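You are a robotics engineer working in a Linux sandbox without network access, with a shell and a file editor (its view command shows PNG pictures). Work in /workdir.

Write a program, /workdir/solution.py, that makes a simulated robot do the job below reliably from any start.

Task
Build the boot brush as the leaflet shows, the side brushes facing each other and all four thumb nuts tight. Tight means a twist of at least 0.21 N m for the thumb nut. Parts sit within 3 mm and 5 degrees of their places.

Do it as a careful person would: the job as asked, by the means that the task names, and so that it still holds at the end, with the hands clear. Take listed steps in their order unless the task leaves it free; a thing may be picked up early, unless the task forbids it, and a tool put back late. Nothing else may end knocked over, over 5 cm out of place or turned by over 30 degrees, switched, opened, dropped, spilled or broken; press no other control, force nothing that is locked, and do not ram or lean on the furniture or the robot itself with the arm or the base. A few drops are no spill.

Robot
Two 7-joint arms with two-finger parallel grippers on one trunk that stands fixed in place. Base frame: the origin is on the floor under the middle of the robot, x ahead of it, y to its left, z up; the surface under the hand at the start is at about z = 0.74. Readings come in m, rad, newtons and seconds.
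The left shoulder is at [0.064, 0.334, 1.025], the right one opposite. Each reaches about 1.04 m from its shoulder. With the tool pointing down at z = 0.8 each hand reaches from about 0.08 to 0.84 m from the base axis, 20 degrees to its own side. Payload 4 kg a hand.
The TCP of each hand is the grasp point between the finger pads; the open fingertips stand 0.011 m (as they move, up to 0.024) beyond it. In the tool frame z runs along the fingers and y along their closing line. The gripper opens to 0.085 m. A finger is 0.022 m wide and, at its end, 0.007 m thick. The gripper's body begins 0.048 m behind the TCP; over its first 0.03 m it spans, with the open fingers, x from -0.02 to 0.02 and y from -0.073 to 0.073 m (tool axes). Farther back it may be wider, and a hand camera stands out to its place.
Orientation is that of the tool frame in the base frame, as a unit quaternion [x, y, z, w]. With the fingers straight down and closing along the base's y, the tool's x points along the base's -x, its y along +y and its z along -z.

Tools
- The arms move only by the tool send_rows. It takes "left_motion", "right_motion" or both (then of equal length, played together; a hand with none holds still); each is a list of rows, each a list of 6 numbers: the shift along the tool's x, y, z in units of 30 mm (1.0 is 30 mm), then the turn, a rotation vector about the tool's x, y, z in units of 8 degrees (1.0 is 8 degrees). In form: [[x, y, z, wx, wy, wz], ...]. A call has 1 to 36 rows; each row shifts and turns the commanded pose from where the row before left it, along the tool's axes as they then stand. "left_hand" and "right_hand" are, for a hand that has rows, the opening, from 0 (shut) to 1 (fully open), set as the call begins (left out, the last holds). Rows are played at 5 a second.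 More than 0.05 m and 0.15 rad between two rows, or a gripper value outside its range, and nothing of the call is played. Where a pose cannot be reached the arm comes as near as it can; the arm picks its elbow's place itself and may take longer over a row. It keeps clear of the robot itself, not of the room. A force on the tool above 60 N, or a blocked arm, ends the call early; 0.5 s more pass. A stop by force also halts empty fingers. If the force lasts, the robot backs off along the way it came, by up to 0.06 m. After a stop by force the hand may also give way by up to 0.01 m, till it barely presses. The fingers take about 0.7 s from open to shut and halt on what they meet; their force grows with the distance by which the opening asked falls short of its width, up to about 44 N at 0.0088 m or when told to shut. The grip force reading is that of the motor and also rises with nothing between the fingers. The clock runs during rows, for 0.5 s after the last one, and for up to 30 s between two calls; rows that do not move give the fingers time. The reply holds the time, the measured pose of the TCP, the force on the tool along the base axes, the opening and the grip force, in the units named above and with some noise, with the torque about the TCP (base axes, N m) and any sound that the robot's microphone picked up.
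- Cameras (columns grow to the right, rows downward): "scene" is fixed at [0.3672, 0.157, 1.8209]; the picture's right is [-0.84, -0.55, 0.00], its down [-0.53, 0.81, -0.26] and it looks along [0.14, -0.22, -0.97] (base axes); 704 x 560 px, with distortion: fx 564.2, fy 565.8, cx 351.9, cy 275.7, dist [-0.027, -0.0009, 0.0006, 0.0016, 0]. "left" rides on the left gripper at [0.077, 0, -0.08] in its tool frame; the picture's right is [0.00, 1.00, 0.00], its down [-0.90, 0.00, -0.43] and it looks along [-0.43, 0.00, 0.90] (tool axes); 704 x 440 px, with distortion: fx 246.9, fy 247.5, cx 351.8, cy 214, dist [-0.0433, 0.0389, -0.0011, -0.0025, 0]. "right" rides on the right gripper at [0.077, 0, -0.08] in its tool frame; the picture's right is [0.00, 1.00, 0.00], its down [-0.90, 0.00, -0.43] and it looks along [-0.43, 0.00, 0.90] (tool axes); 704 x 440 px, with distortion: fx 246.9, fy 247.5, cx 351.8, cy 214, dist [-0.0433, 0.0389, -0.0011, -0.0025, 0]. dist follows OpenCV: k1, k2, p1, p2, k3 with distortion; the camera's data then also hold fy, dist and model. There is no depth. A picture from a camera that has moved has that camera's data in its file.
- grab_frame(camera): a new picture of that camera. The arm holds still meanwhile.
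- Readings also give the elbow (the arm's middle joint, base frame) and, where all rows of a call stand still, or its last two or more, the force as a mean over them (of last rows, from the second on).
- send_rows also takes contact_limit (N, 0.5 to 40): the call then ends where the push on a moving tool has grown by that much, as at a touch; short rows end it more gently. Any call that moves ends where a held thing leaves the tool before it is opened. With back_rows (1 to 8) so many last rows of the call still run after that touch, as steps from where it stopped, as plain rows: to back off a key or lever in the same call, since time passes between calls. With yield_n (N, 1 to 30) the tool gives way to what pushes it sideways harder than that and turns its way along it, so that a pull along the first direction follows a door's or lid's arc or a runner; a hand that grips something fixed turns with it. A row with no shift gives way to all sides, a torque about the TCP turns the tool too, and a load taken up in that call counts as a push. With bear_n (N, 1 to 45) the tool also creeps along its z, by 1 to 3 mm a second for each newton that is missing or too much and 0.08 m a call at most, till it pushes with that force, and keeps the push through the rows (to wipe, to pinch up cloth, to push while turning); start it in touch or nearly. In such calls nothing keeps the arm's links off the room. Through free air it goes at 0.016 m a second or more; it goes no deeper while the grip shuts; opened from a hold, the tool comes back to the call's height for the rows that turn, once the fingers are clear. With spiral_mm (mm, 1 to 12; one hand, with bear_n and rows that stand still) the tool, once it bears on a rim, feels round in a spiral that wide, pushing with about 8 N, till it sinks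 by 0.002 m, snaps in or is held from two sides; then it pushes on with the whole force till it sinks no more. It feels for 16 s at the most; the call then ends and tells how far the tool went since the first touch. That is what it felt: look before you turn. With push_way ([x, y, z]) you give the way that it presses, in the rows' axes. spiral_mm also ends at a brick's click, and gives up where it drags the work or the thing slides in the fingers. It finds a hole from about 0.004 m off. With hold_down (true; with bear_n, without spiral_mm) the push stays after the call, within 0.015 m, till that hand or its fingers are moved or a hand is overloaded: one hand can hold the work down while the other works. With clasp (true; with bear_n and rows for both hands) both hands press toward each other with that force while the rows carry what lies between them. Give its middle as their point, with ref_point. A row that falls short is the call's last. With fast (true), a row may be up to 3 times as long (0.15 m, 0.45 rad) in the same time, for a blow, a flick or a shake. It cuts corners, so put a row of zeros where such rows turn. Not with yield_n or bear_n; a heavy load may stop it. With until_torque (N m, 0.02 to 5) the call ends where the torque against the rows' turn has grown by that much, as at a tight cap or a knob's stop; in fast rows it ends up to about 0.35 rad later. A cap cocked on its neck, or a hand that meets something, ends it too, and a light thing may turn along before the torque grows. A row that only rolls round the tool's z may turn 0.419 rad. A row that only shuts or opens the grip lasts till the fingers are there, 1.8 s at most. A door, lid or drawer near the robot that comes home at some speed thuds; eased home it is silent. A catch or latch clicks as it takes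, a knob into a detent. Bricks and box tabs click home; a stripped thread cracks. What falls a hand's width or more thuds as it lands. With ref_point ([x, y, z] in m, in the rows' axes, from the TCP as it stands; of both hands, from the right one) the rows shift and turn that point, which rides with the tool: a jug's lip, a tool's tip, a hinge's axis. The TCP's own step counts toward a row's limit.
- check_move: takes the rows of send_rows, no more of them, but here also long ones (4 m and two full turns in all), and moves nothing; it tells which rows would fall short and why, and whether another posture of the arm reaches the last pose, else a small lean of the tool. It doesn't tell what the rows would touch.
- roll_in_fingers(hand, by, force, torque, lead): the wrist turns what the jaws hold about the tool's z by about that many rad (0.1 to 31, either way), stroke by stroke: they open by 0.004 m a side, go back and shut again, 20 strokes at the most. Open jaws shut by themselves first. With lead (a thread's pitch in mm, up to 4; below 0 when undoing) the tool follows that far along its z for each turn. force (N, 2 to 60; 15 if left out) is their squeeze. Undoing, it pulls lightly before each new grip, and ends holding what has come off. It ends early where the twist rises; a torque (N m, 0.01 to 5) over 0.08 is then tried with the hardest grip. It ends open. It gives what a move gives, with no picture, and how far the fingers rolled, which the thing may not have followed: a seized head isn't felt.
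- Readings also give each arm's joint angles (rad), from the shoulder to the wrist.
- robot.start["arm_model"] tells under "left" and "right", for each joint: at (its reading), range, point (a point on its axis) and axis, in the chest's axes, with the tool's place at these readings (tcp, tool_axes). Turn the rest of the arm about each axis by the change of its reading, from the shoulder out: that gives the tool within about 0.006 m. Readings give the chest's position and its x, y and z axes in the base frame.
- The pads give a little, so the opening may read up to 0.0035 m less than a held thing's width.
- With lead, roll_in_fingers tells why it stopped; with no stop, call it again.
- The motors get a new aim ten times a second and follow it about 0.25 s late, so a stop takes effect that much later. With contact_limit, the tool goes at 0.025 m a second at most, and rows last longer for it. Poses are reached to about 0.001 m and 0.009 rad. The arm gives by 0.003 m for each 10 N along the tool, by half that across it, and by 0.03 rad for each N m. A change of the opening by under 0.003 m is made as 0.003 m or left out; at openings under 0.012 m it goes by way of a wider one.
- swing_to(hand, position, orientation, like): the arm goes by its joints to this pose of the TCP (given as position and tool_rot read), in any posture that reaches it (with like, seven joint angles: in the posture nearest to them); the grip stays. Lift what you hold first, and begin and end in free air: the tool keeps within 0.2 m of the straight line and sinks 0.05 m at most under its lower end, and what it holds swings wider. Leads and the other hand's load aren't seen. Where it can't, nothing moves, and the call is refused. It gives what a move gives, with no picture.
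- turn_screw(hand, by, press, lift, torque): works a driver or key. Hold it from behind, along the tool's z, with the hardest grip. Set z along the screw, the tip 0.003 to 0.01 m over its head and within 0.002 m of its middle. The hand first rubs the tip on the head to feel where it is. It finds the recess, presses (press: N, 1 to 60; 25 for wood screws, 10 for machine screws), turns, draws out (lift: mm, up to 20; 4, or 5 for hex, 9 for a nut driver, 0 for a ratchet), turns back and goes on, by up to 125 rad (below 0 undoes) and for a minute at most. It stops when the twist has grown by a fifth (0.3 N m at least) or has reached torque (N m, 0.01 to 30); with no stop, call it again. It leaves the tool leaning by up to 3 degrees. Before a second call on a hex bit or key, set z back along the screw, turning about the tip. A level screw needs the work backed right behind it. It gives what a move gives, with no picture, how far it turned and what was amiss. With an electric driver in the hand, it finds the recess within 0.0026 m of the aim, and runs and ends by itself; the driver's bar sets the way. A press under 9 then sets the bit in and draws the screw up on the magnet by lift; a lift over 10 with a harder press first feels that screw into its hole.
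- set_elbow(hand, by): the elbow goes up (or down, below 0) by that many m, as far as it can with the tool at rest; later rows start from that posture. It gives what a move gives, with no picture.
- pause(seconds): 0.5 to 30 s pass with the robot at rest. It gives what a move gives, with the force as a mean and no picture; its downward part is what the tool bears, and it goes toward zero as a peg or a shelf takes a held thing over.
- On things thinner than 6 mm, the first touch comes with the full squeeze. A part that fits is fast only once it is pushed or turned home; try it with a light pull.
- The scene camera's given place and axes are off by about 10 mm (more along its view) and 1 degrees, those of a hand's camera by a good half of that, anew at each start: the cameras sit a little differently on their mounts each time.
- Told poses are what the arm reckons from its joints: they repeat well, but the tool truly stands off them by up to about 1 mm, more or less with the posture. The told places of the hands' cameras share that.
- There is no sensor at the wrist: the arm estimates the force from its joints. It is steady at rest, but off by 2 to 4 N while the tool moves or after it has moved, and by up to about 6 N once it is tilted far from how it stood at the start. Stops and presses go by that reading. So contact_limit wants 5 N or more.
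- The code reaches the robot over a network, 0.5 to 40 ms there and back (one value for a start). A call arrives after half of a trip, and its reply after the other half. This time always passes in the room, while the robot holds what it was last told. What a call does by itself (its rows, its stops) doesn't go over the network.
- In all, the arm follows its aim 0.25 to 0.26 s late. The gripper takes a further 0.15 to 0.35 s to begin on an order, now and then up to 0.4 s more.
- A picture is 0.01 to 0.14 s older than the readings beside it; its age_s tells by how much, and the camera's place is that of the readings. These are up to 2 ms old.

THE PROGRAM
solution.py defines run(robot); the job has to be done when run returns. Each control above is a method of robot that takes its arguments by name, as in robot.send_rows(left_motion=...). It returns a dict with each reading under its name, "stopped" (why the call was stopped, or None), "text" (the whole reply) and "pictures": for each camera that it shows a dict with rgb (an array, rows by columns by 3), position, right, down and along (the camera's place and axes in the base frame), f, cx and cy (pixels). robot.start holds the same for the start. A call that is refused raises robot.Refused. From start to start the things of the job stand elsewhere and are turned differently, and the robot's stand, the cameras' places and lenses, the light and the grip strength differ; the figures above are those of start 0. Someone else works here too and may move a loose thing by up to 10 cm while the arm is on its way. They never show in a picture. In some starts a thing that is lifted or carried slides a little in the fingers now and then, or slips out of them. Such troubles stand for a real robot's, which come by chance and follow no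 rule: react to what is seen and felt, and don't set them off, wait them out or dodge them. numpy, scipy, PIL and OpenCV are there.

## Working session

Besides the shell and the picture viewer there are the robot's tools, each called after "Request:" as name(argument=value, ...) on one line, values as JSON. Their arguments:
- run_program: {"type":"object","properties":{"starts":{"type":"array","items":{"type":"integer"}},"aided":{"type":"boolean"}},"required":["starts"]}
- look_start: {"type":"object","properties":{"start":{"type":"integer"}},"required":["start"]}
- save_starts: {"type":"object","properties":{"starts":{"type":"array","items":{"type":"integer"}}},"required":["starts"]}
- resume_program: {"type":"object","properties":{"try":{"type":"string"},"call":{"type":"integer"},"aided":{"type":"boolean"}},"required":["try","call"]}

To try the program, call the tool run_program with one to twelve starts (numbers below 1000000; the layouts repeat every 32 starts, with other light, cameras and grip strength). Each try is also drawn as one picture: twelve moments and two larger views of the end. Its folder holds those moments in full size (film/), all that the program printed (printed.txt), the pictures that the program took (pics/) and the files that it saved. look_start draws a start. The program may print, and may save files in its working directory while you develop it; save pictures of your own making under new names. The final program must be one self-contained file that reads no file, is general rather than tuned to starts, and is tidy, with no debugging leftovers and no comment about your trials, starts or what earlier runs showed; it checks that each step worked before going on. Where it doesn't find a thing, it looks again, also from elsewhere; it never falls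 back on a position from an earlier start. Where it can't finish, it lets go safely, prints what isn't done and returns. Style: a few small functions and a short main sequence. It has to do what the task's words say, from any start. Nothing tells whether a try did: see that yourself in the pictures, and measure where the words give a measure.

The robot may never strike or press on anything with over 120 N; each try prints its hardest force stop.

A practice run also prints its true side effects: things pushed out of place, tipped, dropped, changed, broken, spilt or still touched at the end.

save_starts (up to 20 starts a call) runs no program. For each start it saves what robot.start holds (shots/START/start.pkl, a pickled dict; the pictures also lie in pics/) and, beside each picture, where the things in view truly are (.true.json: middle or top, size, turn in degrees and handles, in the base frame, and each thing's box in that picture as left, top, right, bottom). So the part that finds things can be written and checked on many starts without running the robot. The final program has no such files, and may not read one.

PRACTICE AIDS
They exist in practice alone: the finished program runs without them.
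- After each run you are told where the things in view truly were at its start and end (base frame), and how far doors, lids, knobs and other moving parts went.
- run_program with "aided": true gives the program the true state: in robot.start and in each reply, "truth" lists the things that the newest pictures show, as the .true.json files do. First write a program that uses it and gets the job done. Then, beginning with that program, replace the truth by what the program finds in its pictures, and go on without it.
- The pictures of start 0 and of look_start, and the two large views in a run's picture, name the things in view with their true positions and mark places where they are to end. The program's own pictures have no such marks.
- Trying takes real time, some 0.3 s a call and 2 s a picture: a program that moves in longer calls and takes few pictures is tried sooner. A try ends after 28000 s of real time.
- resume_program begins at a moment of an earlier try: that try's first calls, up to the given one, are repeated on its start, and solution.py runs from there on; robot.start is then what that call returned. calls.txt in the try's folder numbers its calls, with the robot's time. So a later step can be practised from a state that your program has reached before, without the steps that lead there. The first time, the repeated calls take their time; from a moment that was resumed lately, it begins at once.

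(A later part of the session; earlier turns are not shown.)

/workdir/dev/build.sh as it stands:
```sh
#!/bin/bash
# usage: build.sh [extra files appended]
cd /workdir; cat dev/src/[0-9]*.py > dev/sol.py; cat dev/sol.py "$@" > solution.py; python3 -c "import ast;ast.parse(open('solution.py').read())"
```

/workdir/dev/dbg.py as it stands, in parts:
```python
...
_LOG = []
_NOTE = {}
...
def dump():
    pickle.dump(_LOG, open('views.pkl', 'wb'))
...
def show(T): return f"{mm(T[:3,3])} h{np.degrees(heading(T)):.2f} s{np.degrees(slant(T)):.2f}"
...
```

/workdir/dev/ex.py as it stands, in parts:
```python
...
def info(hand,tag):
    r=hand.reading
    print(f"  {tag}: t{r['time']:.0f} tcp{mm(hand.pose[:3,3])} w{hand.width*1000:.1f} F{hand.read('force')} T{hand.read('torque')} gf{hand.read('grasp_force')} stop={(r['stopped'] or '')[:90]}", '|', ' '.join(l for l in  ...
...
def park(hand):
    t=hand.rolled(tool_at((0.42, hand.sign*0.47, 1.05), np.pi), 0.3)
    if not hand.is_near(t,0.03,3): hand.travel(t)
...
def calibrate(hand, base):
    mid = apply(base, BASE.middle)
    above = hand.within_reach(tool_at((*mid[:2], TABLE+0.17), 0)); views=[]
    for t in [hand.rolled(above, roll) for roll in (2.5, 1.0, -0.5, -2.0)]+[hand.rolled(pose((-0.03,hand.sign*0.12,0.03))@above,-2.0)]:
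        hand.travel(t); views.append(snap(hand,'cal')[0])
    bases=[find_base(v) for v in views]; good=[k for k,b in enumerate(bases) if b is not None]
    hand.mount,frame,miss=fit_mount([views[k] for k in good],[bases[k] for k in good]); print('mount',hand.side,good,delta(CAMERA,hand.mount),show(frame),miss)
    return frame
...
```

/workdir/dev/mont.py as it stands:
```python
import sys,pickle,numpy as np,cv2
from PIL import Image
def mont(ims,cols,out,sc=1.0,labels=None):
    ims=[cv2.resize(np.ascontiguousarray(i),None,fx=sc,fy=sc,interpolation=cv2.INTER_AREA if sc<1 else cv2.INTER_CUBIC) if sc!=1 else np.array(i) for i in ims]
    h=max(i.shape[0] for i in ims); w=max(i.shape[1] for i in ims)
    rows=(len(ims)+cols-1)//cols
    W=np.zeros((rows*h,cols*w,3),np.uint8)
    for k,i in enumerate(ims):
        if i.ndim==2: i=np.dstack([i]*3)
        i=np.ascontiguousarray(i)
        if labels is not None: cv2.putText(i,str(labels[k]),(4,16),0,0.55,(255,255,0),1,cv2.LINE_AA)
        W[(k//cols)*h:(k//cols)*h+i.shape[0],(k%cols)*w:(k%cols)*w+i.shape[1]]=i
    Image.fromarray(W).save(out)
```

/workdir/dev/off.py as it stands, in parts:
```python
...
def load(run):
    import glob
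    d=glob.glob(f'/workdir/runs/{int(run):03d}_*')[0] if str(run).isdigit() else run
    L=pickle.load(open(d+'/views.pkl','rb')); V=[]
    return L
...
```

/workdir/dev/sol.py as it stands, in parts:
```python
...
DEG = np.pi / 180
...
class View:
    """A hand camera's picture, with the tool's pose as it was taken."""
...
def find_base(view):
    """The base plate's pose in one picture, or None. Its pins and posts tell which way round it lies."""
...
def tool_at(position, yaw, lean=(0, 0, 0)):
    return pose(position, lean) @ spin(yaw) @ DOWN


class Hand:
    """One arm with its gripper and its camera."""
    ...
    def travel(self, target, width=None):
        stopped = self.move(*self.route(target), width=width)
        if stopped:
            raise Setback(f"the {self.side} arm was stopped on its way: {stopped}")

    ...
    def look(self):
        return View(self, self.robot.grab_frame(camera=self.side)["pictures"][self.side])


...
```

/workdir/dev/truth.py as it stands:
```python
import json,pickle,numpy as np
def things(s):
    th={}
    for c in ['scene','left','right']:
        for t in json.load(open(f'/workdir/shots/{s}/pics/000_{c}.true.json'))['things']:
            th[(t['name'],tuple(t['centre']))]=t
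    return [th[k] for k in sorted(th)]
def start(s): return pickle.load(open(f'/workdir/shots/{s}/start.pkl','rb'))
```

```bash
cd /workdir; cat dev/src/40_arm.py dev/src/50_plan.py
```

```text
# ---------------------------------------------------------------- arms

UPPER_ARM, FOREARM, WRIST_TO_TCP = 0.4208, 0.3144, 0.3095
REACH = 0.727
FULL_OPENING = 0.085
CARRY_LEVEL = TABLE + 116 * MM
STILL = [0.0] * 6


def lean_of(tool):
    """The rotation vector that leans a tool from straight down to how it stands."""
    axis = np.cross((0, 0, -1), tool[:3, 2])
    return unit(axis) * np.arccos(np.clip(-tool[2, 2], -1, 1))


def yaw_of(tool):
    return heading(pose(turn=-lean_of(tool)) @ tool @ DOWN)


def tool_at(position, yaw, lean=(0, 0, 0)):
    return pose(position, lean) @ spin(yaw) @ DOWN


class Hand:
    """One arm with its gripper and its camera."""

    def __init__(self, robot, side):
        self.robot, self.side, self.reading = robot, side, robot.start
        self.sign = 1 if side == "left" else -1
        point = robot.start["arm_model"][side]["point"]
        self.shoulder = np.add(robot.start["chest position"], (*point[0][:2], point[1][2]))
        self.mount = CAMERA
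        self.load = None    # the part that it holds, with its pose in the tool's frame

    def read(self, name):
        return np.array(self.reading[f"{self.side}_{name}"])

    @property
    def pose(self):
        return pose(self.read("position"), Rotation.from_quat(self.read("tool_rot")).as_rotvec())

    @property
    def width(self):
        return float(self.read("width"))

    def posture(self, tools):
        """For tool poses, with the elbow up: the wrist's distance from the shoulder, its bend and its roll."""
        along, across = tools[..., :3, 2], tools[..., :3, 0]
        wrist = tools[..., :3, 3] - WRIST_TO_TCP * along - self.shoulder
        distance, outward = norm(wrist, axis=-1, keepdims=True), unit(wrist)
        upward = unit((0, 0, 1) - outward * outward[..., 2:])
        cosine = np.clip((distance ** 2 + FOREARM ** 2 - UPPER_ARM ** 2) / (2 * distance * FOREARM), -1, 1)
        forearm = outward * cosine - upward * np.sqrt(1 - cosine ** 2)
        roll = np.arctan2((forearm * np.cross(along, across)).sum(-1), (forearm * across).sum(-1))
        return distance[..., 0], np.arccos(np.clip((forearm * along).sum(-1), -1, 1)), -self.sign * roll

    def reaches(self, tools):
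        """Which of these tool poses the arm takes with room left in its joints."""
        distance, bend, roll = self.posture(tools)
        ahead = tools[..., 0, 3] - WRIST_TO_TCP * tools[..., 0, 2]
        return ((0.32 < distance) & (distance < REACH) & (ahead > 0.27) & (0.4 < bend) & (bend < 1.85)
                & (-2.4 < roll) & (roll < 2.9) & (self.sign * tools[..., 1, 3] > -0.3))

    def strain(self, tools):
        """A small cost for tool poses near the ends of the arm's reach and of the wrist's roll."""
        distance, _, roll = self.posture(tools)
        return 8 * np.maximum(distance - 0.69, 0) + 0.02 * (roll - 0.3) ** 2

    def within_reach(self, tool):
        """The tool pose, drawn in toward the shoulder on its level if it is too far."""
        wrist = tool[:3, 3] - WRIST_TO_TCP * tool[:3, 2] - self.shoulder
        excess = norm(wrist[:2]) - np.sqrt(max(REACH ** 2 - wrist[2] ** 2, 0.01))
        return pose((*(-max(excess, 0) * unit(wrist[:2])), 0)) @ tool

    def rolled(self, tool, roll):
        """The tool pose, turned about its own z to this angle of the last joint."""
        return tool @ spin(self.sign * (roll - self.posture(tool)[2]))

    def send(self, rows, width=None, **options):
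        """Plays the rows and tells why they were stopped, if they were."""
        if width is not None:
            options[f"{self.side}_hand"] = float(np.clip(width / FULL_OPENING, 0, 1))
        for first in range(0, len(rows), 36):
            self.reading = self.robot.send_rows(**{f"{self.side}_motion": rows[first:first + 36]}, **options)
            if self.reading["stopped"]:
                break
        return self.reading["stopped"]

    def rows(self, waypoints, stride=40 * MM):
        """Rows that lead in straight lines from where the tool is through the waypoints."""
        rows, here = [], self.pose
        for target in waypoints:
            shift, turn = target[:3, 3] - here[:3, 3], turn_of(inv(here) @ target)
            count = int(max(1, np.ceil(norm(shift) / stride), np.ceil(norm(turn) / 0.14)))
            for _ in range(count):
                local = here[:3, :3].T @ shift / count
                rows.append([*map(float, local / (30 * MM)), *map(float, turn / count / (8 * DEG))])
                here = here @ pose(local, turn / count)
        return rows

    def move(self, *waypoints, stride=40 * MM, width=None, **options):
        return self.send(self.rows(waypoints, stride) + [STILL], width, **options)

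    def grip(self, width):
        self.send([STILL] * 5, width)

    def aloft(self, tool):
        """The tool pose, raised till the hand and its load pass over everything, and kept within reach."""
        points = hand_points(0)
        if self.load:
            points = np.r_[points, apply(self.load.pose, self.load.kind.corners)]
        return self.within_reach(raised(tool, max(CARRY_LEVEL - apply(tool, points)[:, 2].min(), 0)))

    def route(self, target):
        """Waypoints to the target: up, across with the wrist rolling the way that it can, and down."""
        ends = [self.aloft(self.pose), self.aloft(target)]
        wrists = [tool[:3, 3] - WRIST_TO_TCP * tool[:3, 2] for tool in ends]
        bearings = [np.arctan2(*(wrist - self.shoulder)[1::-1]) for wrist in wrists]
        expected = bearings[1] - bearings[0] - self.sign * (self.posture(ends[1])[2] - self.read("joint angles")[6])
        turn = expected + wrap(yaw_of(ends[1]) - yaw_of(ends[0]) - expected)
        leans = [lean_of(tool) for tool in ends]
        count = int(1 + max(norm(ends[1][:3, 3] - ends[0][:3, 3]) / (36 * MM), (abs(turn) + norm(leans[1] - leans[0])) / 0.135))
        across = []
        for share in np.arange(1, count) / count:
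            tool = tool_at((0, 0, 0), yaw_of(ends[0]) + share * turn, leans[0] + share * (leans[1] - leans[0]))
            tool[:3, 3] = wrists[0] + share * (wrists[1] - wrists[0]) + WRIST_TO_TCP * tool[:3, 2]
            tool[2, 3] = ends[0][2, 3] + share * (ends[1][2, 3] - ends[0][2, 3])
            across.append(self.aloft(tool))
        return [ends[0], *across, ends[1], target]

    def travel(self, target, width=None):
        stopped = self.move(*self.route(target), width=width)
        if stopped:
            raise Setback(f"the {self.side} arm was stopped on its way: {stopped}")

    def is_near(self, tool, distance, angle):
        return norm(tool[:3, 3] - self.pose[:3, 3]) < distance and norm(turn_of(inv(tool) @ self.pose)) < angle

    def look(self):
        return View(self, self.robot.grab_frame(camera=self.side)["pictures"][self.side])


# ---------------------------------------------------------------- planning

CELL = 2 * MM
GRID = (700, 900)
GRID_CORNER = np.array([0, -0.9])
LEANS = np.array([-55, -45, -35, -25, -15, 0, 15, 25, 35, 45, 55]) * DEG
SLEWS = np.array([0, -8, 8, -16, 16]) * DEG
PICK_GAP, PLACE_GAP = 8 * MM, 4 * MM
LIFT = 50 * MM


def cells(points):
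    index = np.clip(((points[..., :2] - GRID_CORNER) / CELL).astype(np.int32), 0, np.subtract(GRID, 1))
    return index[..., 0], index[..., 1]


def heights_of(things):
    """A map of how high these things stand."""
    heights = np.full(GRID, TABLE, np.float32)
    shapes = [apply(thing.pose, solid.corners) for thing in things for solid in thing.kind.solids]
    for corners in sorted(shapes, key=lambda corners: corners[:, 2].max()):
        cv2.fillConvexPoly(heights, cv2.convexHull(np.stack(cells(corners)[::-1], 1).astype(np.int32)), corners[:, 2].max())
    return heights


def widened(heights, margin):
    size = 1 + 2 * round(margin / CELL)
    return cv2.dilate(heights, cv2.getStructuringElement(cv2.MORPH_ELLIPSE, (size, size)))


class Room:
    """The room that a hand has among the obstacles, which are given as a map of heights."""

    def __init__(self, heights):
        self.maps = [widened(heights, margin * MM) for margin in (2, 6, 12)]

    def tightness(self, tools, points):
        """For each tool pose: 0 with ample room, more the closer the points come to something, infinite if they touch."""
        placed = np.einsum("nij,mj->nmi", tools[:, :3, :3], points, optimize=True) + tools[:, None, :3, 3]
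        index = cells(placed)
        touch, close, near = ((placed[..., 2] < heights[index] + 1.5 * MM).any(1) for heights in self.maps)
        return np.where(touch, np.inf, 0.5 * close + 0.15 * near)


@lru_cache
def grips_of(kind):
    """The tool's poses, in a part's frame, in which the hand may hold it, and what each costs."""
    own = widened(heights_of([Thing(kind, pose((0.5, 0, TABLE)))]), 0)
    grips, costs = [], []
    for offset, lean, flip in product(kind.grip_offsets, LEANS, (0, np.pi)):
        height = kind.tip_height * MM + 7 * MM * np.cos(lean) + 11 * MM * abs(np.sin(lean))
        grip = tool_at((offset * MM, np.mean(kind.sides) * MM, height), flip, (0, lean, 0))
        grip = grip @ pose((0, 0, 7 * MM - fingertip(kind.width)))
        points = apply(pose((0.5, 0, TABLE)) @ grip, hand_points(kind.width + 2 * PICK_GAP))
        if (points[:, 2] > own[cells(points)] + MM).all():
            grips.append(grip)
            costs.append(lean ** 2 + 0.3 * abs(lean) + 0.01 * abs(offset))
    return np.array(grips), np.array(costs)


def alike(kind, frame):
    """The poses that cannot be told from this one."""
    return np.array([frame @ spin(angle) for angle in np.arange(0, 2 * np.pi - 0.01, kind.period or 15 * DEG)])


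def holds(hand, kind, frames, extra, room, gap, rise):
    """For each grip: the best of these poses of the part to hold it in, and what that costs."""
    grips = grips_of(kind)[0]
    tools = frames[None] @ grips[:, None]
    fine = hand.reaches(tools) & hand.reaches(raised(tools, rise))
    costs = np.where(fine, hand.strain(tools) + extra, np.inf)
    if fine.any():
        costs[fine] += room.tightness(tools[fine], hand_points(kind.width + 2 * gap))
    return frames[costs.argmin(1)], costs.min(1)


@dataclass
class Plan:
    hand: Hand
    part: Thing
    grip: np.ndarray    # the tool in the part's frame
    start: np.ndarray   # the part's pose, once the fingers have shut on it
    goal: np.ndarray
    cost: float


def plan_transfer(hand, part, goal, pick_room, place_room, rise, upright):
    """The best way for this hand to take the part and put it at the goal; its cost is infinite if there is none."""
    kind = part.kind
    slews = SLEWS if kind.period else SLEWS[:1]
    starts = np.concatenate([alike(kind, part.pose @ spin(slew)) for slew in slews])
    extra = np.repeat(6 * abs(slews), len(starts) // len(slews))
    starts, taking = holds(hand, kind, starts, extra, pick_room, PICK_GAP, LIFT)
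    goals, placing = holds(hand, kind, alike(kind, goal), 0, place_room, PLACE_GAP, rise)
    grips, costs = grips_of(kind)
    costs = costs + taking + placing + np.where(upright & (grips[:, 2, 2] > -0.999), np.inf, 0)
    best = costs.argmin()
    return Plan(hand, part, grips[best], starts[best], goals[best], costs[best])
```

```bash
cd /workdir; cat dev/dbg.py dev/ex.py dev/off.py
```

```text
# ---- development harness (not part of the final program)
import pickle, time as _time, traceback as _tb
np.set_printoptions(precision=4, suppress=True, linewidth=200)
_LOG = []
_NOTE = {}
_view_init = View.__init__
def _logged(self, hand, picture, *a, **k):
    _view_init(self, hand, picture, *a, **k)
    import sys
    fr = sys._getframe(1); names = []
    while fr and len(names) < 4:
        names.append(fr.f_code.co_name); fr = fr.f_back
    self.index = len(_LOG)
    _LOG.append(dict(side=hand.side, reading={k: v for k, v in hand.reading.items() if k not in ('pictures', 'arm_model', 'text', 'truth')},
                     picture={k: v for k, v in picture.items() if k != 'rgb'}, png=cv2.imencode('.webp', picture['rgb'], [cv2.IMWRITE_WEBP_QUALITY, 101])[1].tobytes(),
                     mount=hand.mount.copy(), where='<'.join(names), note=dict(_NOTE), truth=_NOTE.get('truth')))
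View.__init__ = _logged
def dump():
    pickle.dump(_LOG, open('views.pkl', 'wb'))
def mm(x): return np.round(np.asarray(x) * 1000, 2)
def show(T): return f"{mm(T[:3,3])} h{np.degrees(heading(T)):.2f} s{np.degrees(slant(T)):.2f}"
def delta(A, B):
    D = inv(A) @ B
    return f"{mm(D[:3,3])} {np.round(np.degrees(turn_of(D)),2)}"
def true_layout(reading):
    KINDS={'boot brush base':BASE,'sole brush':SOLE,'mud bar':BAR,'post spacer':SPACER,'side brush':SIDE,'thumb nut':NUT}
    out=[]
    for t in reading['truth']:
        if t['name'] not in KINDS: continue
        k=KINDS[t['name']]; yaw=np.radians(t['yaw']+{BASE:90,SIDE:-90,BLOCK:90}.get(k,0)); f=spin(yaw)
        f[:2,3]=np.array(t['centre'][:2])-apply(f,k.middle)[:2]; f[2,3]=t['foot_top_z'][0]; out.append(Thing(k,f))
    return out
def info(hand,tag):
    r=hand.reading
    print(f"  {tag}: t{r['time']:.0f} tcp{mm(hand.pose[:3,3])} w{hand.width*1000:.1f} F{hand.read('force')} T{hand.read('torque')} gf{hand.read('grasp_force')} stop={(r['stopped'] or '')[:90]}", '|', ' '.join(l for l in r['text'].split('\n') if not l.startswith(('left_','right_','time','chest','truth','stopped','left joints','right joints')))[:300])
def snap(hand,name):
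    r=hand.robot.grab_frame(camera=hand.side); _NOTE['n']=name; _NOTE['truth']=r.get('truth'); _NOTE['load']=hand.load and (hand.load.kind.name,hand.load.pose.copy())
    return View(hand,r['pictures'][hand.side]), r
def park(hand):
    t=hand.rolled(tool_at((0.42, hand.sign*0.47, 1.05), np.pi), 0.3)
    if not hand.is_near(t,0.03,3): hand.travel(t)
MOUNTS={'left':CAMERA @ pose(np.array([-.85,-1.79,-2.3])*MM, np.array([.17,.09,-.59])*DEG),'right':CAMERA @ pose(np.array([8.78,5.16,1.87])*MM, np.array([-.7,.47,.13])*DEG)}
def calibrate(hand, base):
    mid = apply(base, BASE.middle)
    above = hand.within_reach(tool_at((*mid[:2], TABLE+0.17), 0)); views=[]
    for t in [hand.rolled(above, roll) for roll in (2.5, 1.0, -0.5, -2.0)]+[hand.rolled(pose((-0.03,hand.sign*0.12,0.03))@above,-2.0)]:
        hand.travel(t); views.append(snap(hand,'cal')[0])
    bases=[find_base(v) for v in views]; good=[k for k,b in enumerate(bases) if b is not None]
    hand.mount,frame,miss=fit_mount([views[k] for k in good],[bases[k] for k in good]); print('mount',hand.side,good,delta(CAMERA,hand.mount),show(frame),miss)
    return frame
def hands(robot):
    H=[Hand(robot,'left'),Hand(robot,'right')]
    for h in H: h.mount=MOUNTS[h.side]
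    return H
def tr(r,name): return [(t['centre'],t['yaw'],t['tilt']) for t in r['truth'] if t['name']==name]
def all_truth(robot):
    seen={}
    for c in ('scene','left','right'):
        for t in robot.grab_frame(camera=c)['truth']: seen[(t['name'],tuple(t['centre']))]=t
    return true_layout({'truth':list(seen.values())})
def bring(H,th,base,kind,seat,part,hs,upright=False):
    goal=base.pose@seat
    def plans(hands): 
        room=Room(heights_of([t for t in th if t is not part]))
        return min((plan_transfer(h,part,goal,room,room,(kind.entry+10)*MM,upright) for h in hands),key=lambda p:p.cost)
    p=plans(hs); h=p.hand
    print(kind.name,h.side,p.cost,show(part.pose)); park(H[1-H.index(h)])
    for k in range(4):
        h.travel(raised(p.start@p.grip,0.06),kind.width+2*PICK_GAP) if not h.is_near(raised(p.start@p.grip,0.06),.01,.1) else None
        v,r=snap(h,'pre'); now=min((t for t in true_layout(r) if t.kind is kind),key=lambda t:norm(t.middle-part.middle))
        moved=norm(now.middle-part.middle)>.004; part.pose=now.pose
        others=[t for t in th if t is not part]
        part.pose,q=fit_edges(v,kind,part.pose,others=others); print('  pre',delta(now.pose,part.pose),q,moved)
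        p=plans([h])
        if not moved: break
    pick=p.start@p.grip
    h.move(raised(pick,.045),pick,contact_limit=10); info(h,'down')
    h.grip(0); info(h,'shut')
    h.load=Thing(kind,inv(h.pose)@p.start); h.load.pose[1,3]=inv(p.grip)[1,3]; th.remove(part)
    h.travel(raised(p.goal@p.grip,(kind.entry+10)*MM)); info(h,'hover')
    v,r=snap(h,'hover')
    f,q=fit_edges(v,kind,h.pose@h.load.pose,np.array([3*MM,.5*MM,1*MM,.3*DEG,1*DEG,.5*DEG]),h.pose)
    print('  inhand',delta(h.load.pose,inv(h.pose)@f),q)
    h.load.pose=inv(h.pose)@f
    b,q=fit_edges(v,BASE,base.pose,np.array([1*MM,1*MM,.7*MM,.1*DEG,.1*DEG,.3*DEG]),pose(f[:3,3]),others=[t for t in th if t is not base]+[Thing(kind,f)],reaches=(2.5,1.5)); print('  base',delta(base.pose,b),q)
    goal=b@inv(base.pose)@p.goal
    target=goal@inv(h.load.pose)
    h.move(raised(target,(kind.entry+5)*MM)); print('  err',delta(raised(target,(kind.entry+5)*MM),h.pose))
    h.move(raised(target,-1*MM),stride=4*MM,contact_limit=8 if kind is NUT else 25); info(h,'seat'); print('  err',mm(h.pose[:3,3]-target[:3,3]))
    th.append(Thing(kind,goal))
    return h
def spiral(h,n=12,mm_=3,rows=5):
    h.send([STILL]*rows,bear_n=n,spiral_mm=mm_,push_way=[float(x) for x in -h.pose[2,:3]]); info(h,'spiral')
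import sys,pickle,time; sys.path.insert(0,'/workdir/dev')
import numpy as np, cv2
from sol import *
import sol
from mont import mont
from truth import things as true_things, start
np.set_printoptions(precision=4, suppress=True, linewidth=200)
class Rob:
    def __init__(s,st): s.start=st
def overlay(view,things,sc=2,others=True,gr=False,win=None):
    im=cv2.resize(view.rgb.astype(np.uint8),None,fx=sc,fy=sc,interpolation=cv2.INTER_CUBIC)
    if gr:
        cs=cv2.findContours(cv2.resize((view.without(margin=0)==0).astype(np.uint8),None,fx=sc,fy=sc,interpolation=cv2.INTER_NEAREST),cv2.RETR_LIST,cv2.CHAIN_APPROX_NONE)[0]; cv2.drawContours(im,cs,-1,(255,255,0),1)
    for t in things:
        e,p,n=edges_in_sight(view,t.kind,t.pose,[o for o in things if o is not t] if others else [])
        for q in p: cv2.circle(im,tuple((((q+.5)*sc-.5)*16).astype(int)),12 if sc<4 else 20,(255,0,0),-1,cv2.LINE_AA,4)
    if win is not None:
        c,r=win; x,y=((np.array(c)+.5)*sc).astype(int); r=np.broadcast_to(r,2)
        im=cv2.copyMakeBorder(im,2000,2000,2000,2000,cv2.BORDER_CONSTANT)[2000+y-r[1]:2000+y+r[1],2000+x-r[0]:2000+x+r[0]]
    return im
PAL=np.array([[90,0,90],[60,100,200],[0,140,0],[230,180,120],[200,60,0],[0,0,0],[255,255,255],[255,230,0],[128,128,128],[50,50,50]],np.uint8)
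class FakeHand(Hand):
    def __init__(s,e,mount=None):
        s.side=e['side']; s.reading=e['reading']; s.mount=e['mount'] if mount is None else mount; s.sign=1 if s.side=='left' else -1
        s.shoulder=np.array([0.064,0.334*s.sign,1.025])
def load(run):
    import glob
    d=glob.glob(f'/workdir/runs/{int(run):03d}_*')[0] if str(run).isdigit() else run
    L=pickle.load(open(d+'/views.pkl','rb')); V=[]
    return L
def mkview(e,mount=None):
    pic=dict(e['picture']); pic['rgb']=cv2.imdecode(np.frombuffer(e['png'],np.uint8),1)
    v=View(FakeHand(e,mount),pic); v.e=e; return v
def mm(x): return np.round(np.asarray(x) * 1000, 2)
def show(T): return f"{mm(T[:3,3])} h{np.degrees(heading(T)):.2f} s{np.degrees(slant(T)):.2f}"
def delta(A, B):
    D = inv(A) @ B
    return f"{mm(D[:3,3])} {np.round(np.degrees(turn_of(D)),2)}"
KINDS={'boot brush base':BASE,'sole brush':SOLE,'mud bar':BAR,'post spacer':SPACER,'side brush':SIDE,'thumb nut':NUT,'bar block':BLOCK}
def from_truth(t):
    k=KINDS[t['name']]; yaw=np.radians(t['yaw']+{BASE:90,SIDE:-90,BLOCK:90}.get(k,0)); f=spin(yaw)
    f[:2,3]=np.array(t['centre'][:2])-apply(f,k.middle)[:2]; f[2,3]=t['foot_top_z'][0]; return Thing(k,f)
def layout(s):
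    th=[from_truth(t) for t in true_things(s) if t['name'] in KINDS and t['name']!='bar block']
    th+=[Thing(BLOCK,raised(t.pose,-.008)) for t in th if t.kind is BAR]
    return th
BYNAME={k.name:k for k in (BASE,SOLE,BAR,BLOCK,SPACER,SIDE,NUT)}
```

View /workdir/start0/pics/000_scene.png

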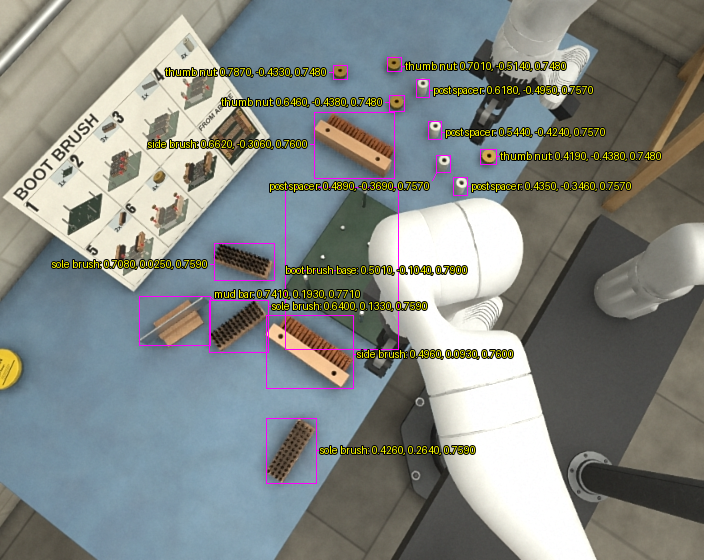

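```bash
cd /workdir; cat dev/truth.py dev/mont.py; ls shots/0 shots/0/pics; python3 -c "
import json
for t in json.load(open('shots/0/pics/000_scene.true.json'))['things'] if isinstance(json.load(open('shots/0/pics/000_scene.true.json')),dict) else json.load(open('shots/0/pics/000_scene.true.json')): print(t)
"; cat dev/t13.py dev/t11.py; cat dev/e3.py
```

```text
import json,pickle,numpy as np
def things(s):
    th={}
    for c in ['scene','left','right']:
        for t in json.load(open(f'/workdir/shots/{s}/pics/000_{c}.true.json'))['things']:
            th[(t['name'],tuple(t['centre']))]=t
    return [th[k] for k in sorted(th)]
def start(s): return pickle.load(open(f'/workdir/shots/{s}/start.pkl','rb'))
import sys,pickle,numpy as np,cv2
from PIL import Image
def mont(ims,cols,out,sc=1.0,labels=None):
    ims=[cv2.resize(np.ascontiguousarray(i),None,fx=sc,fy=sc,interpolation=cv2.INTER_AREA if sc<1 else cv2.INTER_CUBIC) if sc!=1 else np.array(i) for i in ims]
    h=max(i.shape[0] for i in ims); w=max(i.shape[1] for i in ims)
    rows=(len(ims)+cols-1)//cols
    W=np.zeros((rows*h,cols*w,3),np.uint8)
    for k,i in enumerate(ims):
        if i.ndim==2: i=np.dstack([i]*3)
        i=np.ascontiguousarray(i)
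        if labels is not None: cv2.putText(i,str(labels[k]),(4,16),0,0.55,(255,255,0),1,cv2.LINE_AA)
        W[(k//cols)*h:(k//cols)*h+i.shape[0],(k%cols)*w:(k%cols)*w+i.shape[1]]=i
    Image.fromarray(W).save(out)
shots/0:
pics
start.pkl

shots/0/pics:
000_left.json
000_left.png
000_left.true.json
000_right.json
000_right.png
000_right.true.json
000_scene.json
000_scene.png
000_scene.true.json
{'name': 'boot brush base', 'centre': [0.501, -0.104, 0.79], 'size': [0.25, 0.223, 0.101], 'yaw': -89.0, 'tilt': 0, 'foot_top_z': [0.74, 0.841], 'box': [285, 187, 398, 349]}
{'name': 'sole brush', 'centre': [0.426, 0.264, 0.759], 'size': [0.11, 0.036, 0.039], 'yaw': -88.0, 'tilt': 0, 'foot_top_z': [0.74, 0.779], 'box': [266, 418, 316, 483]}
{'name': 'sole brush', 'centre': [0.708, 0.025, 0.759], 'size': [0.11, 0.036, 0.039], 'yaw': -165.0, 'tilt': 0, 'foot_top_z': [0.74, 0.779], 'box': [214, 243, 274, 280]}
{'name': 'sole brush', 'centre': [0.64, 0.133, 0.759], 'size': [0.11, 0.036, 0.039], 'yaw': -108.0, 'tilt': 0, 'foot_top_z': [0.74, 0.779], 'box': [209, 300, 268, 352]}
{'name': 'mud bar', 'centre': [0.741, 0.193, 0.771], 'size': [0.14, 0.004, 0.046], 'yaw': -111.0, 'tilt': 0, 'foot_top_z': [0.748, 0.794], 'box': [139, 296, 210, 345]}
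{'name': 'side brush', 'centre': [0.496, 0.093, 0.76], 'size': [0.055, 0.17, 0.04], 'yaw': -90.0, 'tilt': 0, 'foot_top_z': [0.74, 0.78], 'box': [266, 315, 353, 388]}
{'name': 'side brush', 'centre': [0.662, -0.306, 0.76], 'size': [0.055, 0.17, 0.04], 'yaw': -89.0, 'tilt': 0, 'foot_top_z': [0.74, 0.78], 'box': [314, 112, 394, 178]}
{'name': 'post spacer', 'centre': [0.544, -0.424, 0.757], 'size': [0.022, 0.022, 0.035], 'yaw': 162.0, 'tilt': 0, 'foot_top_z': [0.74, 0.775], 'box': [428, 121, 441, 139]}
{'name': 'post spacer', 'centre': [0.435, -0.346, 0.757], 'size': [0.022, 0.022, 0.035], 'yaw': -158.0, 'tilt': 0, 'foot_top_z': [0.74, 0.775], 'box': [453, 177, 467, 195]}
{'name': 'post spacer', 'centre': [0.489, -0.369, 0.757], 'size': [0.022, 0.022, 0.035], 'yaw': 11.0, 'tilt': 0, 'foot_top_z': [0.74, 0.775], 'box': [436, 155, 450, 172]}
{'name': 'post spacer', 'centre': [0.618, -0.495, 0.757], 'size': [0.022, 0.022, 0.035], 'yaw': 11.0, 'tilt': 0, 'foot_top_z': [0.74, 0.775], 'box': [416, 79, 429, 97]}
{'name': 'thumb nut', 'centre': [0.646, -0.438, 0.748], 'size': [0.03, 0.03, 0.017], 'yaw': 176.0, 'tilt': 0, 'foot_top_z': [0.74, 0.757], 'box': [389, 95, 404, 111]}
{'name': 'thumb nut', 'centre': [0.787, -0.433, 0.748], 'size': [0.03, 0.03, 0.017], 'yaw': -120.0, 'tilt': 0, 'foot_top_z': [0.74, 0.757], 'box': [333, 65, 347, 79]}
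{'name': 'thumb nut', 'centre': [0.701, -0.514, 0.748], 'size': [0.03, 0.03, 0.017], 'yaw': -31.0, 'tilt': 0, 'foot_top_z': [0.74, 0.757], 'box': [387, 57, 401, 71]}
{'name': 'thumb nut', 'centre': [0.419, -0.438, 0.748], 'size': [0.03, 0.03, 0.017], 'yaw': 122.0, 'tilt': 0, 'foot_top_z': [0.74, 0.757], 'box': [480, 149, 496, 164]}
from off import *
def within(H,frame,kinds):
    ok=True
    for kind,seat in SEATS:
        if kind not in kinds: continue
        g,c=grips_of(kind); g=g[c<1e-6]
        tools=(alike(kind,frame@seat)[None]@g[:,None]).reshape(-1,4,4)
        ok&=any((h.reaches(tools)&h.reaches(raised(tools,(kind.entry+10)*MM))).any() for h in H)
    return ok
for s in range(32):
    st=start(s); H=[Hand(Rob(st),x) for x in('left','right')]; th=layout(s); base=[t for t in th if t.kind is BASE][0]
    others=widened(heights_of([t for t in th if t is not base]),.010)>TABLE+.001
    line=f'{s} {show(base.pose)}'; show_=False
    for kinds in ((SOLE,NUT),(SOLE,NUT,BAR)):
        if within(H,base.pose,kinds): line+=' ok'; continue
        show_=True
        sh=sorted(product(np.arange(-.15,.02,.005),np.arange(-.12,.121,.005)),key=lambda d:np.hypot(*d)); first=None
        for d in sh:
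            f=pose((*d,0))@base.pose
            if within(H,f,kinds):
                if first is None: first=d
                sw=np.zeros(GRID,np.uint8); c=np.r_[apply(f,BASE.solids[0].corners),apply(base.pose,BASE.solids[0].corners)]
                cv2.fillConvexPoly(sw,cv2.convexHull(np.stack(cells(c)[::-1],1).astype(np.int32)),1)
                if not (others&(sw>0)).any(): line+=f' first {mm(first)} free {mm(d)} nearx {c[:,0].min():.3f}'; break
        else: line+=f' first {mm(first)} blocked'
    if show_: print(line)
from off import *
print(len(hand_points(.05)),[ (k.name,len(grips_of(k)[0])) for k in (SOLE,BAR,SPACER,SIDE,NUT)])
for s in range(32):
    st=start(s); H=[Hand(Rob(st),x) for x in('left','right')]; th=layout(s); base=[t for t in th if t.kind is BASE][0]
    loose=[t for t in th if t.kind is not BASE]; fixed=[base]; line=f'{s:2d} n{len(th)} '; t0=time.time()
    for kind,seat in SEATS:
        goal=base.pose@seat; P=[]
        for part in [t for t in loose if t.kind is kind]:
            room=Room(heights_of([t for t in loose+fixed if t is not part]))
            P+=[plan_transfer(h,part,goal,room,room,(kind.entry+10)*MM,False) for h in H]
        if not P: line+=' none '; continue
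        p=min(P,key=lambda p:p.cost); loose.remove(p.part); fixed.append(Thing(kind,goal))
        sl=np.degrees(abs(wrap(2*(heading(p.start)-heading(p.part.pose)))))/2 if kind.period else 0
        line+=(' %s%02d%s'%(p.hand.side[0],np.degrees(np.arccos(-p.grip[2,2])).round(),'/%d'%round(sl) if sl>1 else '') if np.isfinite(p.cost) else ' XX').ljust(6)
    print(line,'%.0fs'%(time.time()-t0))
def true_layout(reading):
    KINDS={'boot brush base':BASE,'sole brush':SOLE,'mud bar':BAR,'post spacer':SPACER,'side brush':SIDE,'thumb nut':NUT}
    out=[]
    for t in reading['truth']:
        if t['name'] not in KINDS: continue
        k=KINDS[t['name']]; yaw=np.radians(t['yaw']+{BASE:90,SIDE:-90,BLOCK:90}.get(k,0)); f=spin(yaw)
        f[:2,3]=np.array(t['centre'][:2])-apply(f,k.middle)[:2]; f[2,3]=t['foot_top_z'][0]; out.append(Thing(k,f))
    return out
def info(hand,tag):
    r=hand.reading
    print(f"  {tag}: t{r['time']:.0f} tcp{mm(hand.pose[:3,3])} w{hand.width*1000:.1f} F{hand.read('force')} T{hand.read('torque')} gf{hand.read('grasp_force')} stop={r['stopped']}", '|', ' '.join(l for l in r['text'].split('\n') if not l.startswith(('left_','right_','time','chest','truth')))[:300])
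def snap(hand,name):
    r=hand.robot.grab_frame(camera=hand.side); _NOTE['n']=name; _NOTE['truth']=r.get('truth'); _NOTE['load']=hand.load and (hand.load.kind.name,hand.load.pose.copy())
    return View(hand,r['pictures'][hand.side]), r
def park(hand):
    t=hand.rolled(tool_at((0.42, hand.sign*0.47, 1.05), np.pi), 0.3)
    if not hand.is_near(t,0.03,3): hand.travel(t)
MOUNTS={'left':CAMERA @ pose(np.array([-1.51,-2.09,-2.19])*MM, np.array([.07,.24,-.74])*DEG),'right':CAMERA @ pose(np.array([9.02,5.31,0.71])*MM, np.array([-.79,.37,.19])*DEG)}
def calibrate(hand, base):
    mid = apply(base, BASE.middle)
    above = hand.within_reach(tool_at((*mid[:2], TABLE+0.17), 0)); views=[]
    for t in [hand.rolled(above, roll) for roll in (2.5, 1.0, -0.5, -2.0)]+[hand.rolled(pose((-0.03,hand.sign*0.12,0.03))@above,-2.0)]:
        hand.travel(t); views.append(snap(hand,'cal')[0])
    bases=[find_base(v) for v in views]; good=[k for k,b in enumerate(bases) if b is not None]
    hand.mount,frame,miss=fit_mount([views[k] for k in good],[bases[k] for k in good]); print('mount',hand.side,good,delta(CAMERA,hand.mount),show(frame),miss)
    return frame
def run(robot):
    try:
        H=[Hand(robot,'left'),Hand(robot,'right')]
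        th=true_layout(robot.start); base=[t for t in th if t.kind is BASE][0]; loose=[t for t in th if t is not base]
        loose+=[Thing(BLOCK,raised(t.pose,-.008)) for t in th if t.kind is BAR]; fixed=[base]
        for h,o in (H[::-1],H):
            park(o); calibrate(h,base.pose)
        for kind,seat in SEATS[:11]:
            goal=base.pose@seat
            def plans(parts,hands): 
                return min((plan_transfer(h,part,goal,room,room,(kind.entry+10)*MM,kind is NUT) for part in parts for room in [Room(heights_of([t for t in loose+fixed if t is not part]))] for h in hands),key=lambda p:p.cost)
            p=plans([t for t in loose if t.kind is kind],H); h=p.hand; part=p.part
            print(kind.name,h.side,p.cost,show(part.pose)); park(H[1-H.index(h)])
            for k in range(4):
                h.travel(raised(p.start@p.grip,0.06),kind.width+2*PICK_GAP) if not h.is_near(raised(p.start@p.grip,0.06),.01,.1) else None
                v,r=snap(h,'pre'); now=min((t for t in true_layout(r) if t.kind is kind),key=lambda t:norm(t.middle-part.middle))
                moved=norm(now.middle-part.middle)>.004; part.pose=now.pose
                others=[t for t in loose+fixed if t is not part]
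                part.pose,q=fit_edges(v,kind,part.pose,others=others); print('  pre',delta(now.pose,part.pose),q,moved)
                p=plans([part],[h])
                if not moved: break
            pick=p.start@p.grip
            h.move(raised(pick,.045),pick,contact_limit=10); info(h,'down')
            h.grip(0); info(h,'shut')
            h.load=Thing(kind,inv(h.pose)@p.start); h.load.pose[1,3]=inv(p.grip)[1,3]; loose.remove(part)
            h.travel(raised(p.goal@p.grip,(kind.entry+10)*MM)); info(h,'hover')
            v,r=snap(h,'hover')
            f,q=fit_edges(v,kind,h.pose@h.load.pose,np.array([3*MM,.5*MM,1*MM,.3*DEG,2*DEG,.5*DEG]),h.pose,reaches=(8,4,2.5,1.5))
            print('  inhand',delta(h.load.pose,inv(h.pose)@f),q,[(t['centre'],t['yaw'],t['tilt']) for t in r['truth'] if norm(np.subtract(t['centre'],apply(f,kind.middle)))<.02],mm(apply(f,kind.middle)))
            h.load.pose=inv(h.pose)@f
            b,q=fit_edges(v,BASE,base.pose,others=fixed[1:]+[Thing(kind,f)]+loose); print('  base',delta(base.pose,b),q)
            goal=b@inv(base.pose)@p.goal; base.pose=b
            target=goal@inv(h.load.pose)
            h.move(raised(target,(kind.entry+5)*MM)); print('  err',delta(raised(target,(kind.entry+5)*MM),h.pose))
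            h.move(raised(target,-1*MM),stride=4*MM,contact_limit=10); info(h,'seat'); print('  err',mm(h.pose[:3,3]-target[:3,3]))
            if kind is NUT: break
            h.grip(kind.width+2*PLACE_GAP); h.load=None; fixed.append(Thing(kind,goal))
            h.move(h.aloft(raised(h.pose,.03))); v,r=snap(h,'after')
            print('  after',[(t['centre'],t['yaw'],t['tilt']) for t in r['truth'] if norm(np.subtract(t['centre'],apply(goal,kind.middle)))<.03],mm(apply(goal,kind.middle)))
    except Exception: _tb.print_exc()
    finally: dump()
```

```bash
cd /workdir; cat > dev/e5.py <<'EOF'
def _look(self):
    r=self.robot.grab_frame(camera=self.side); _NOTE['truth']=r.get('truth')
    return View(self,r['pictures'][self.side])
Hand.look=_look
def run(robot):
    try:
        t0=_time.time()
        H=[Hand(robot,'left'),Hand(robot,'right')]
        for h in H: park(h)
        views=[]
        for h in H:
            views.append(h.look())
            for x,lean in ((0.5,0),(0.7,25*DEG)):
                h.travel(tool_at((x,h.sign*0.3,1.03),np.pi,(0,-lean,0))); info(h,'survey'); views.append(h.look())
            park(h)
        bases=[find_base(v) for v in views]
        print([b is not None and show(b) for b in bases])
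        base=[b for b in bases if b is not None][0]
        for h in H:
            calibrate(h,base); park(h); _LOG[-1]['final_mount']=h.mount
        print('time',h.reading['time'],_time.time()-t0)
    except Exception: _tb.print_exc()
    finally: dump()
EOF
dev/build.sh dev/dbg.py dev/ex.py dev/e5.py; python3 - <<'EOF'
import sys; sys.path.insert(0,'/workdir/dev')
from truth import *
import numpy as np
P=np.array([[start(s)['left_position'],start(s)['right_position']] for s in range(32)])
print(P.min(0),P.max(0), np.min(P[:,0,1]-P[:,1,1]))
EOF
```

```text
[[ 0.3753  0.0055  1.0311]
 [ 0.3939 -0.5152  1.027 ]] [[ 0.5411  0.2783  1.1267]
 [ 0.5006 -0.1217  1.1227]] 0.3026
```

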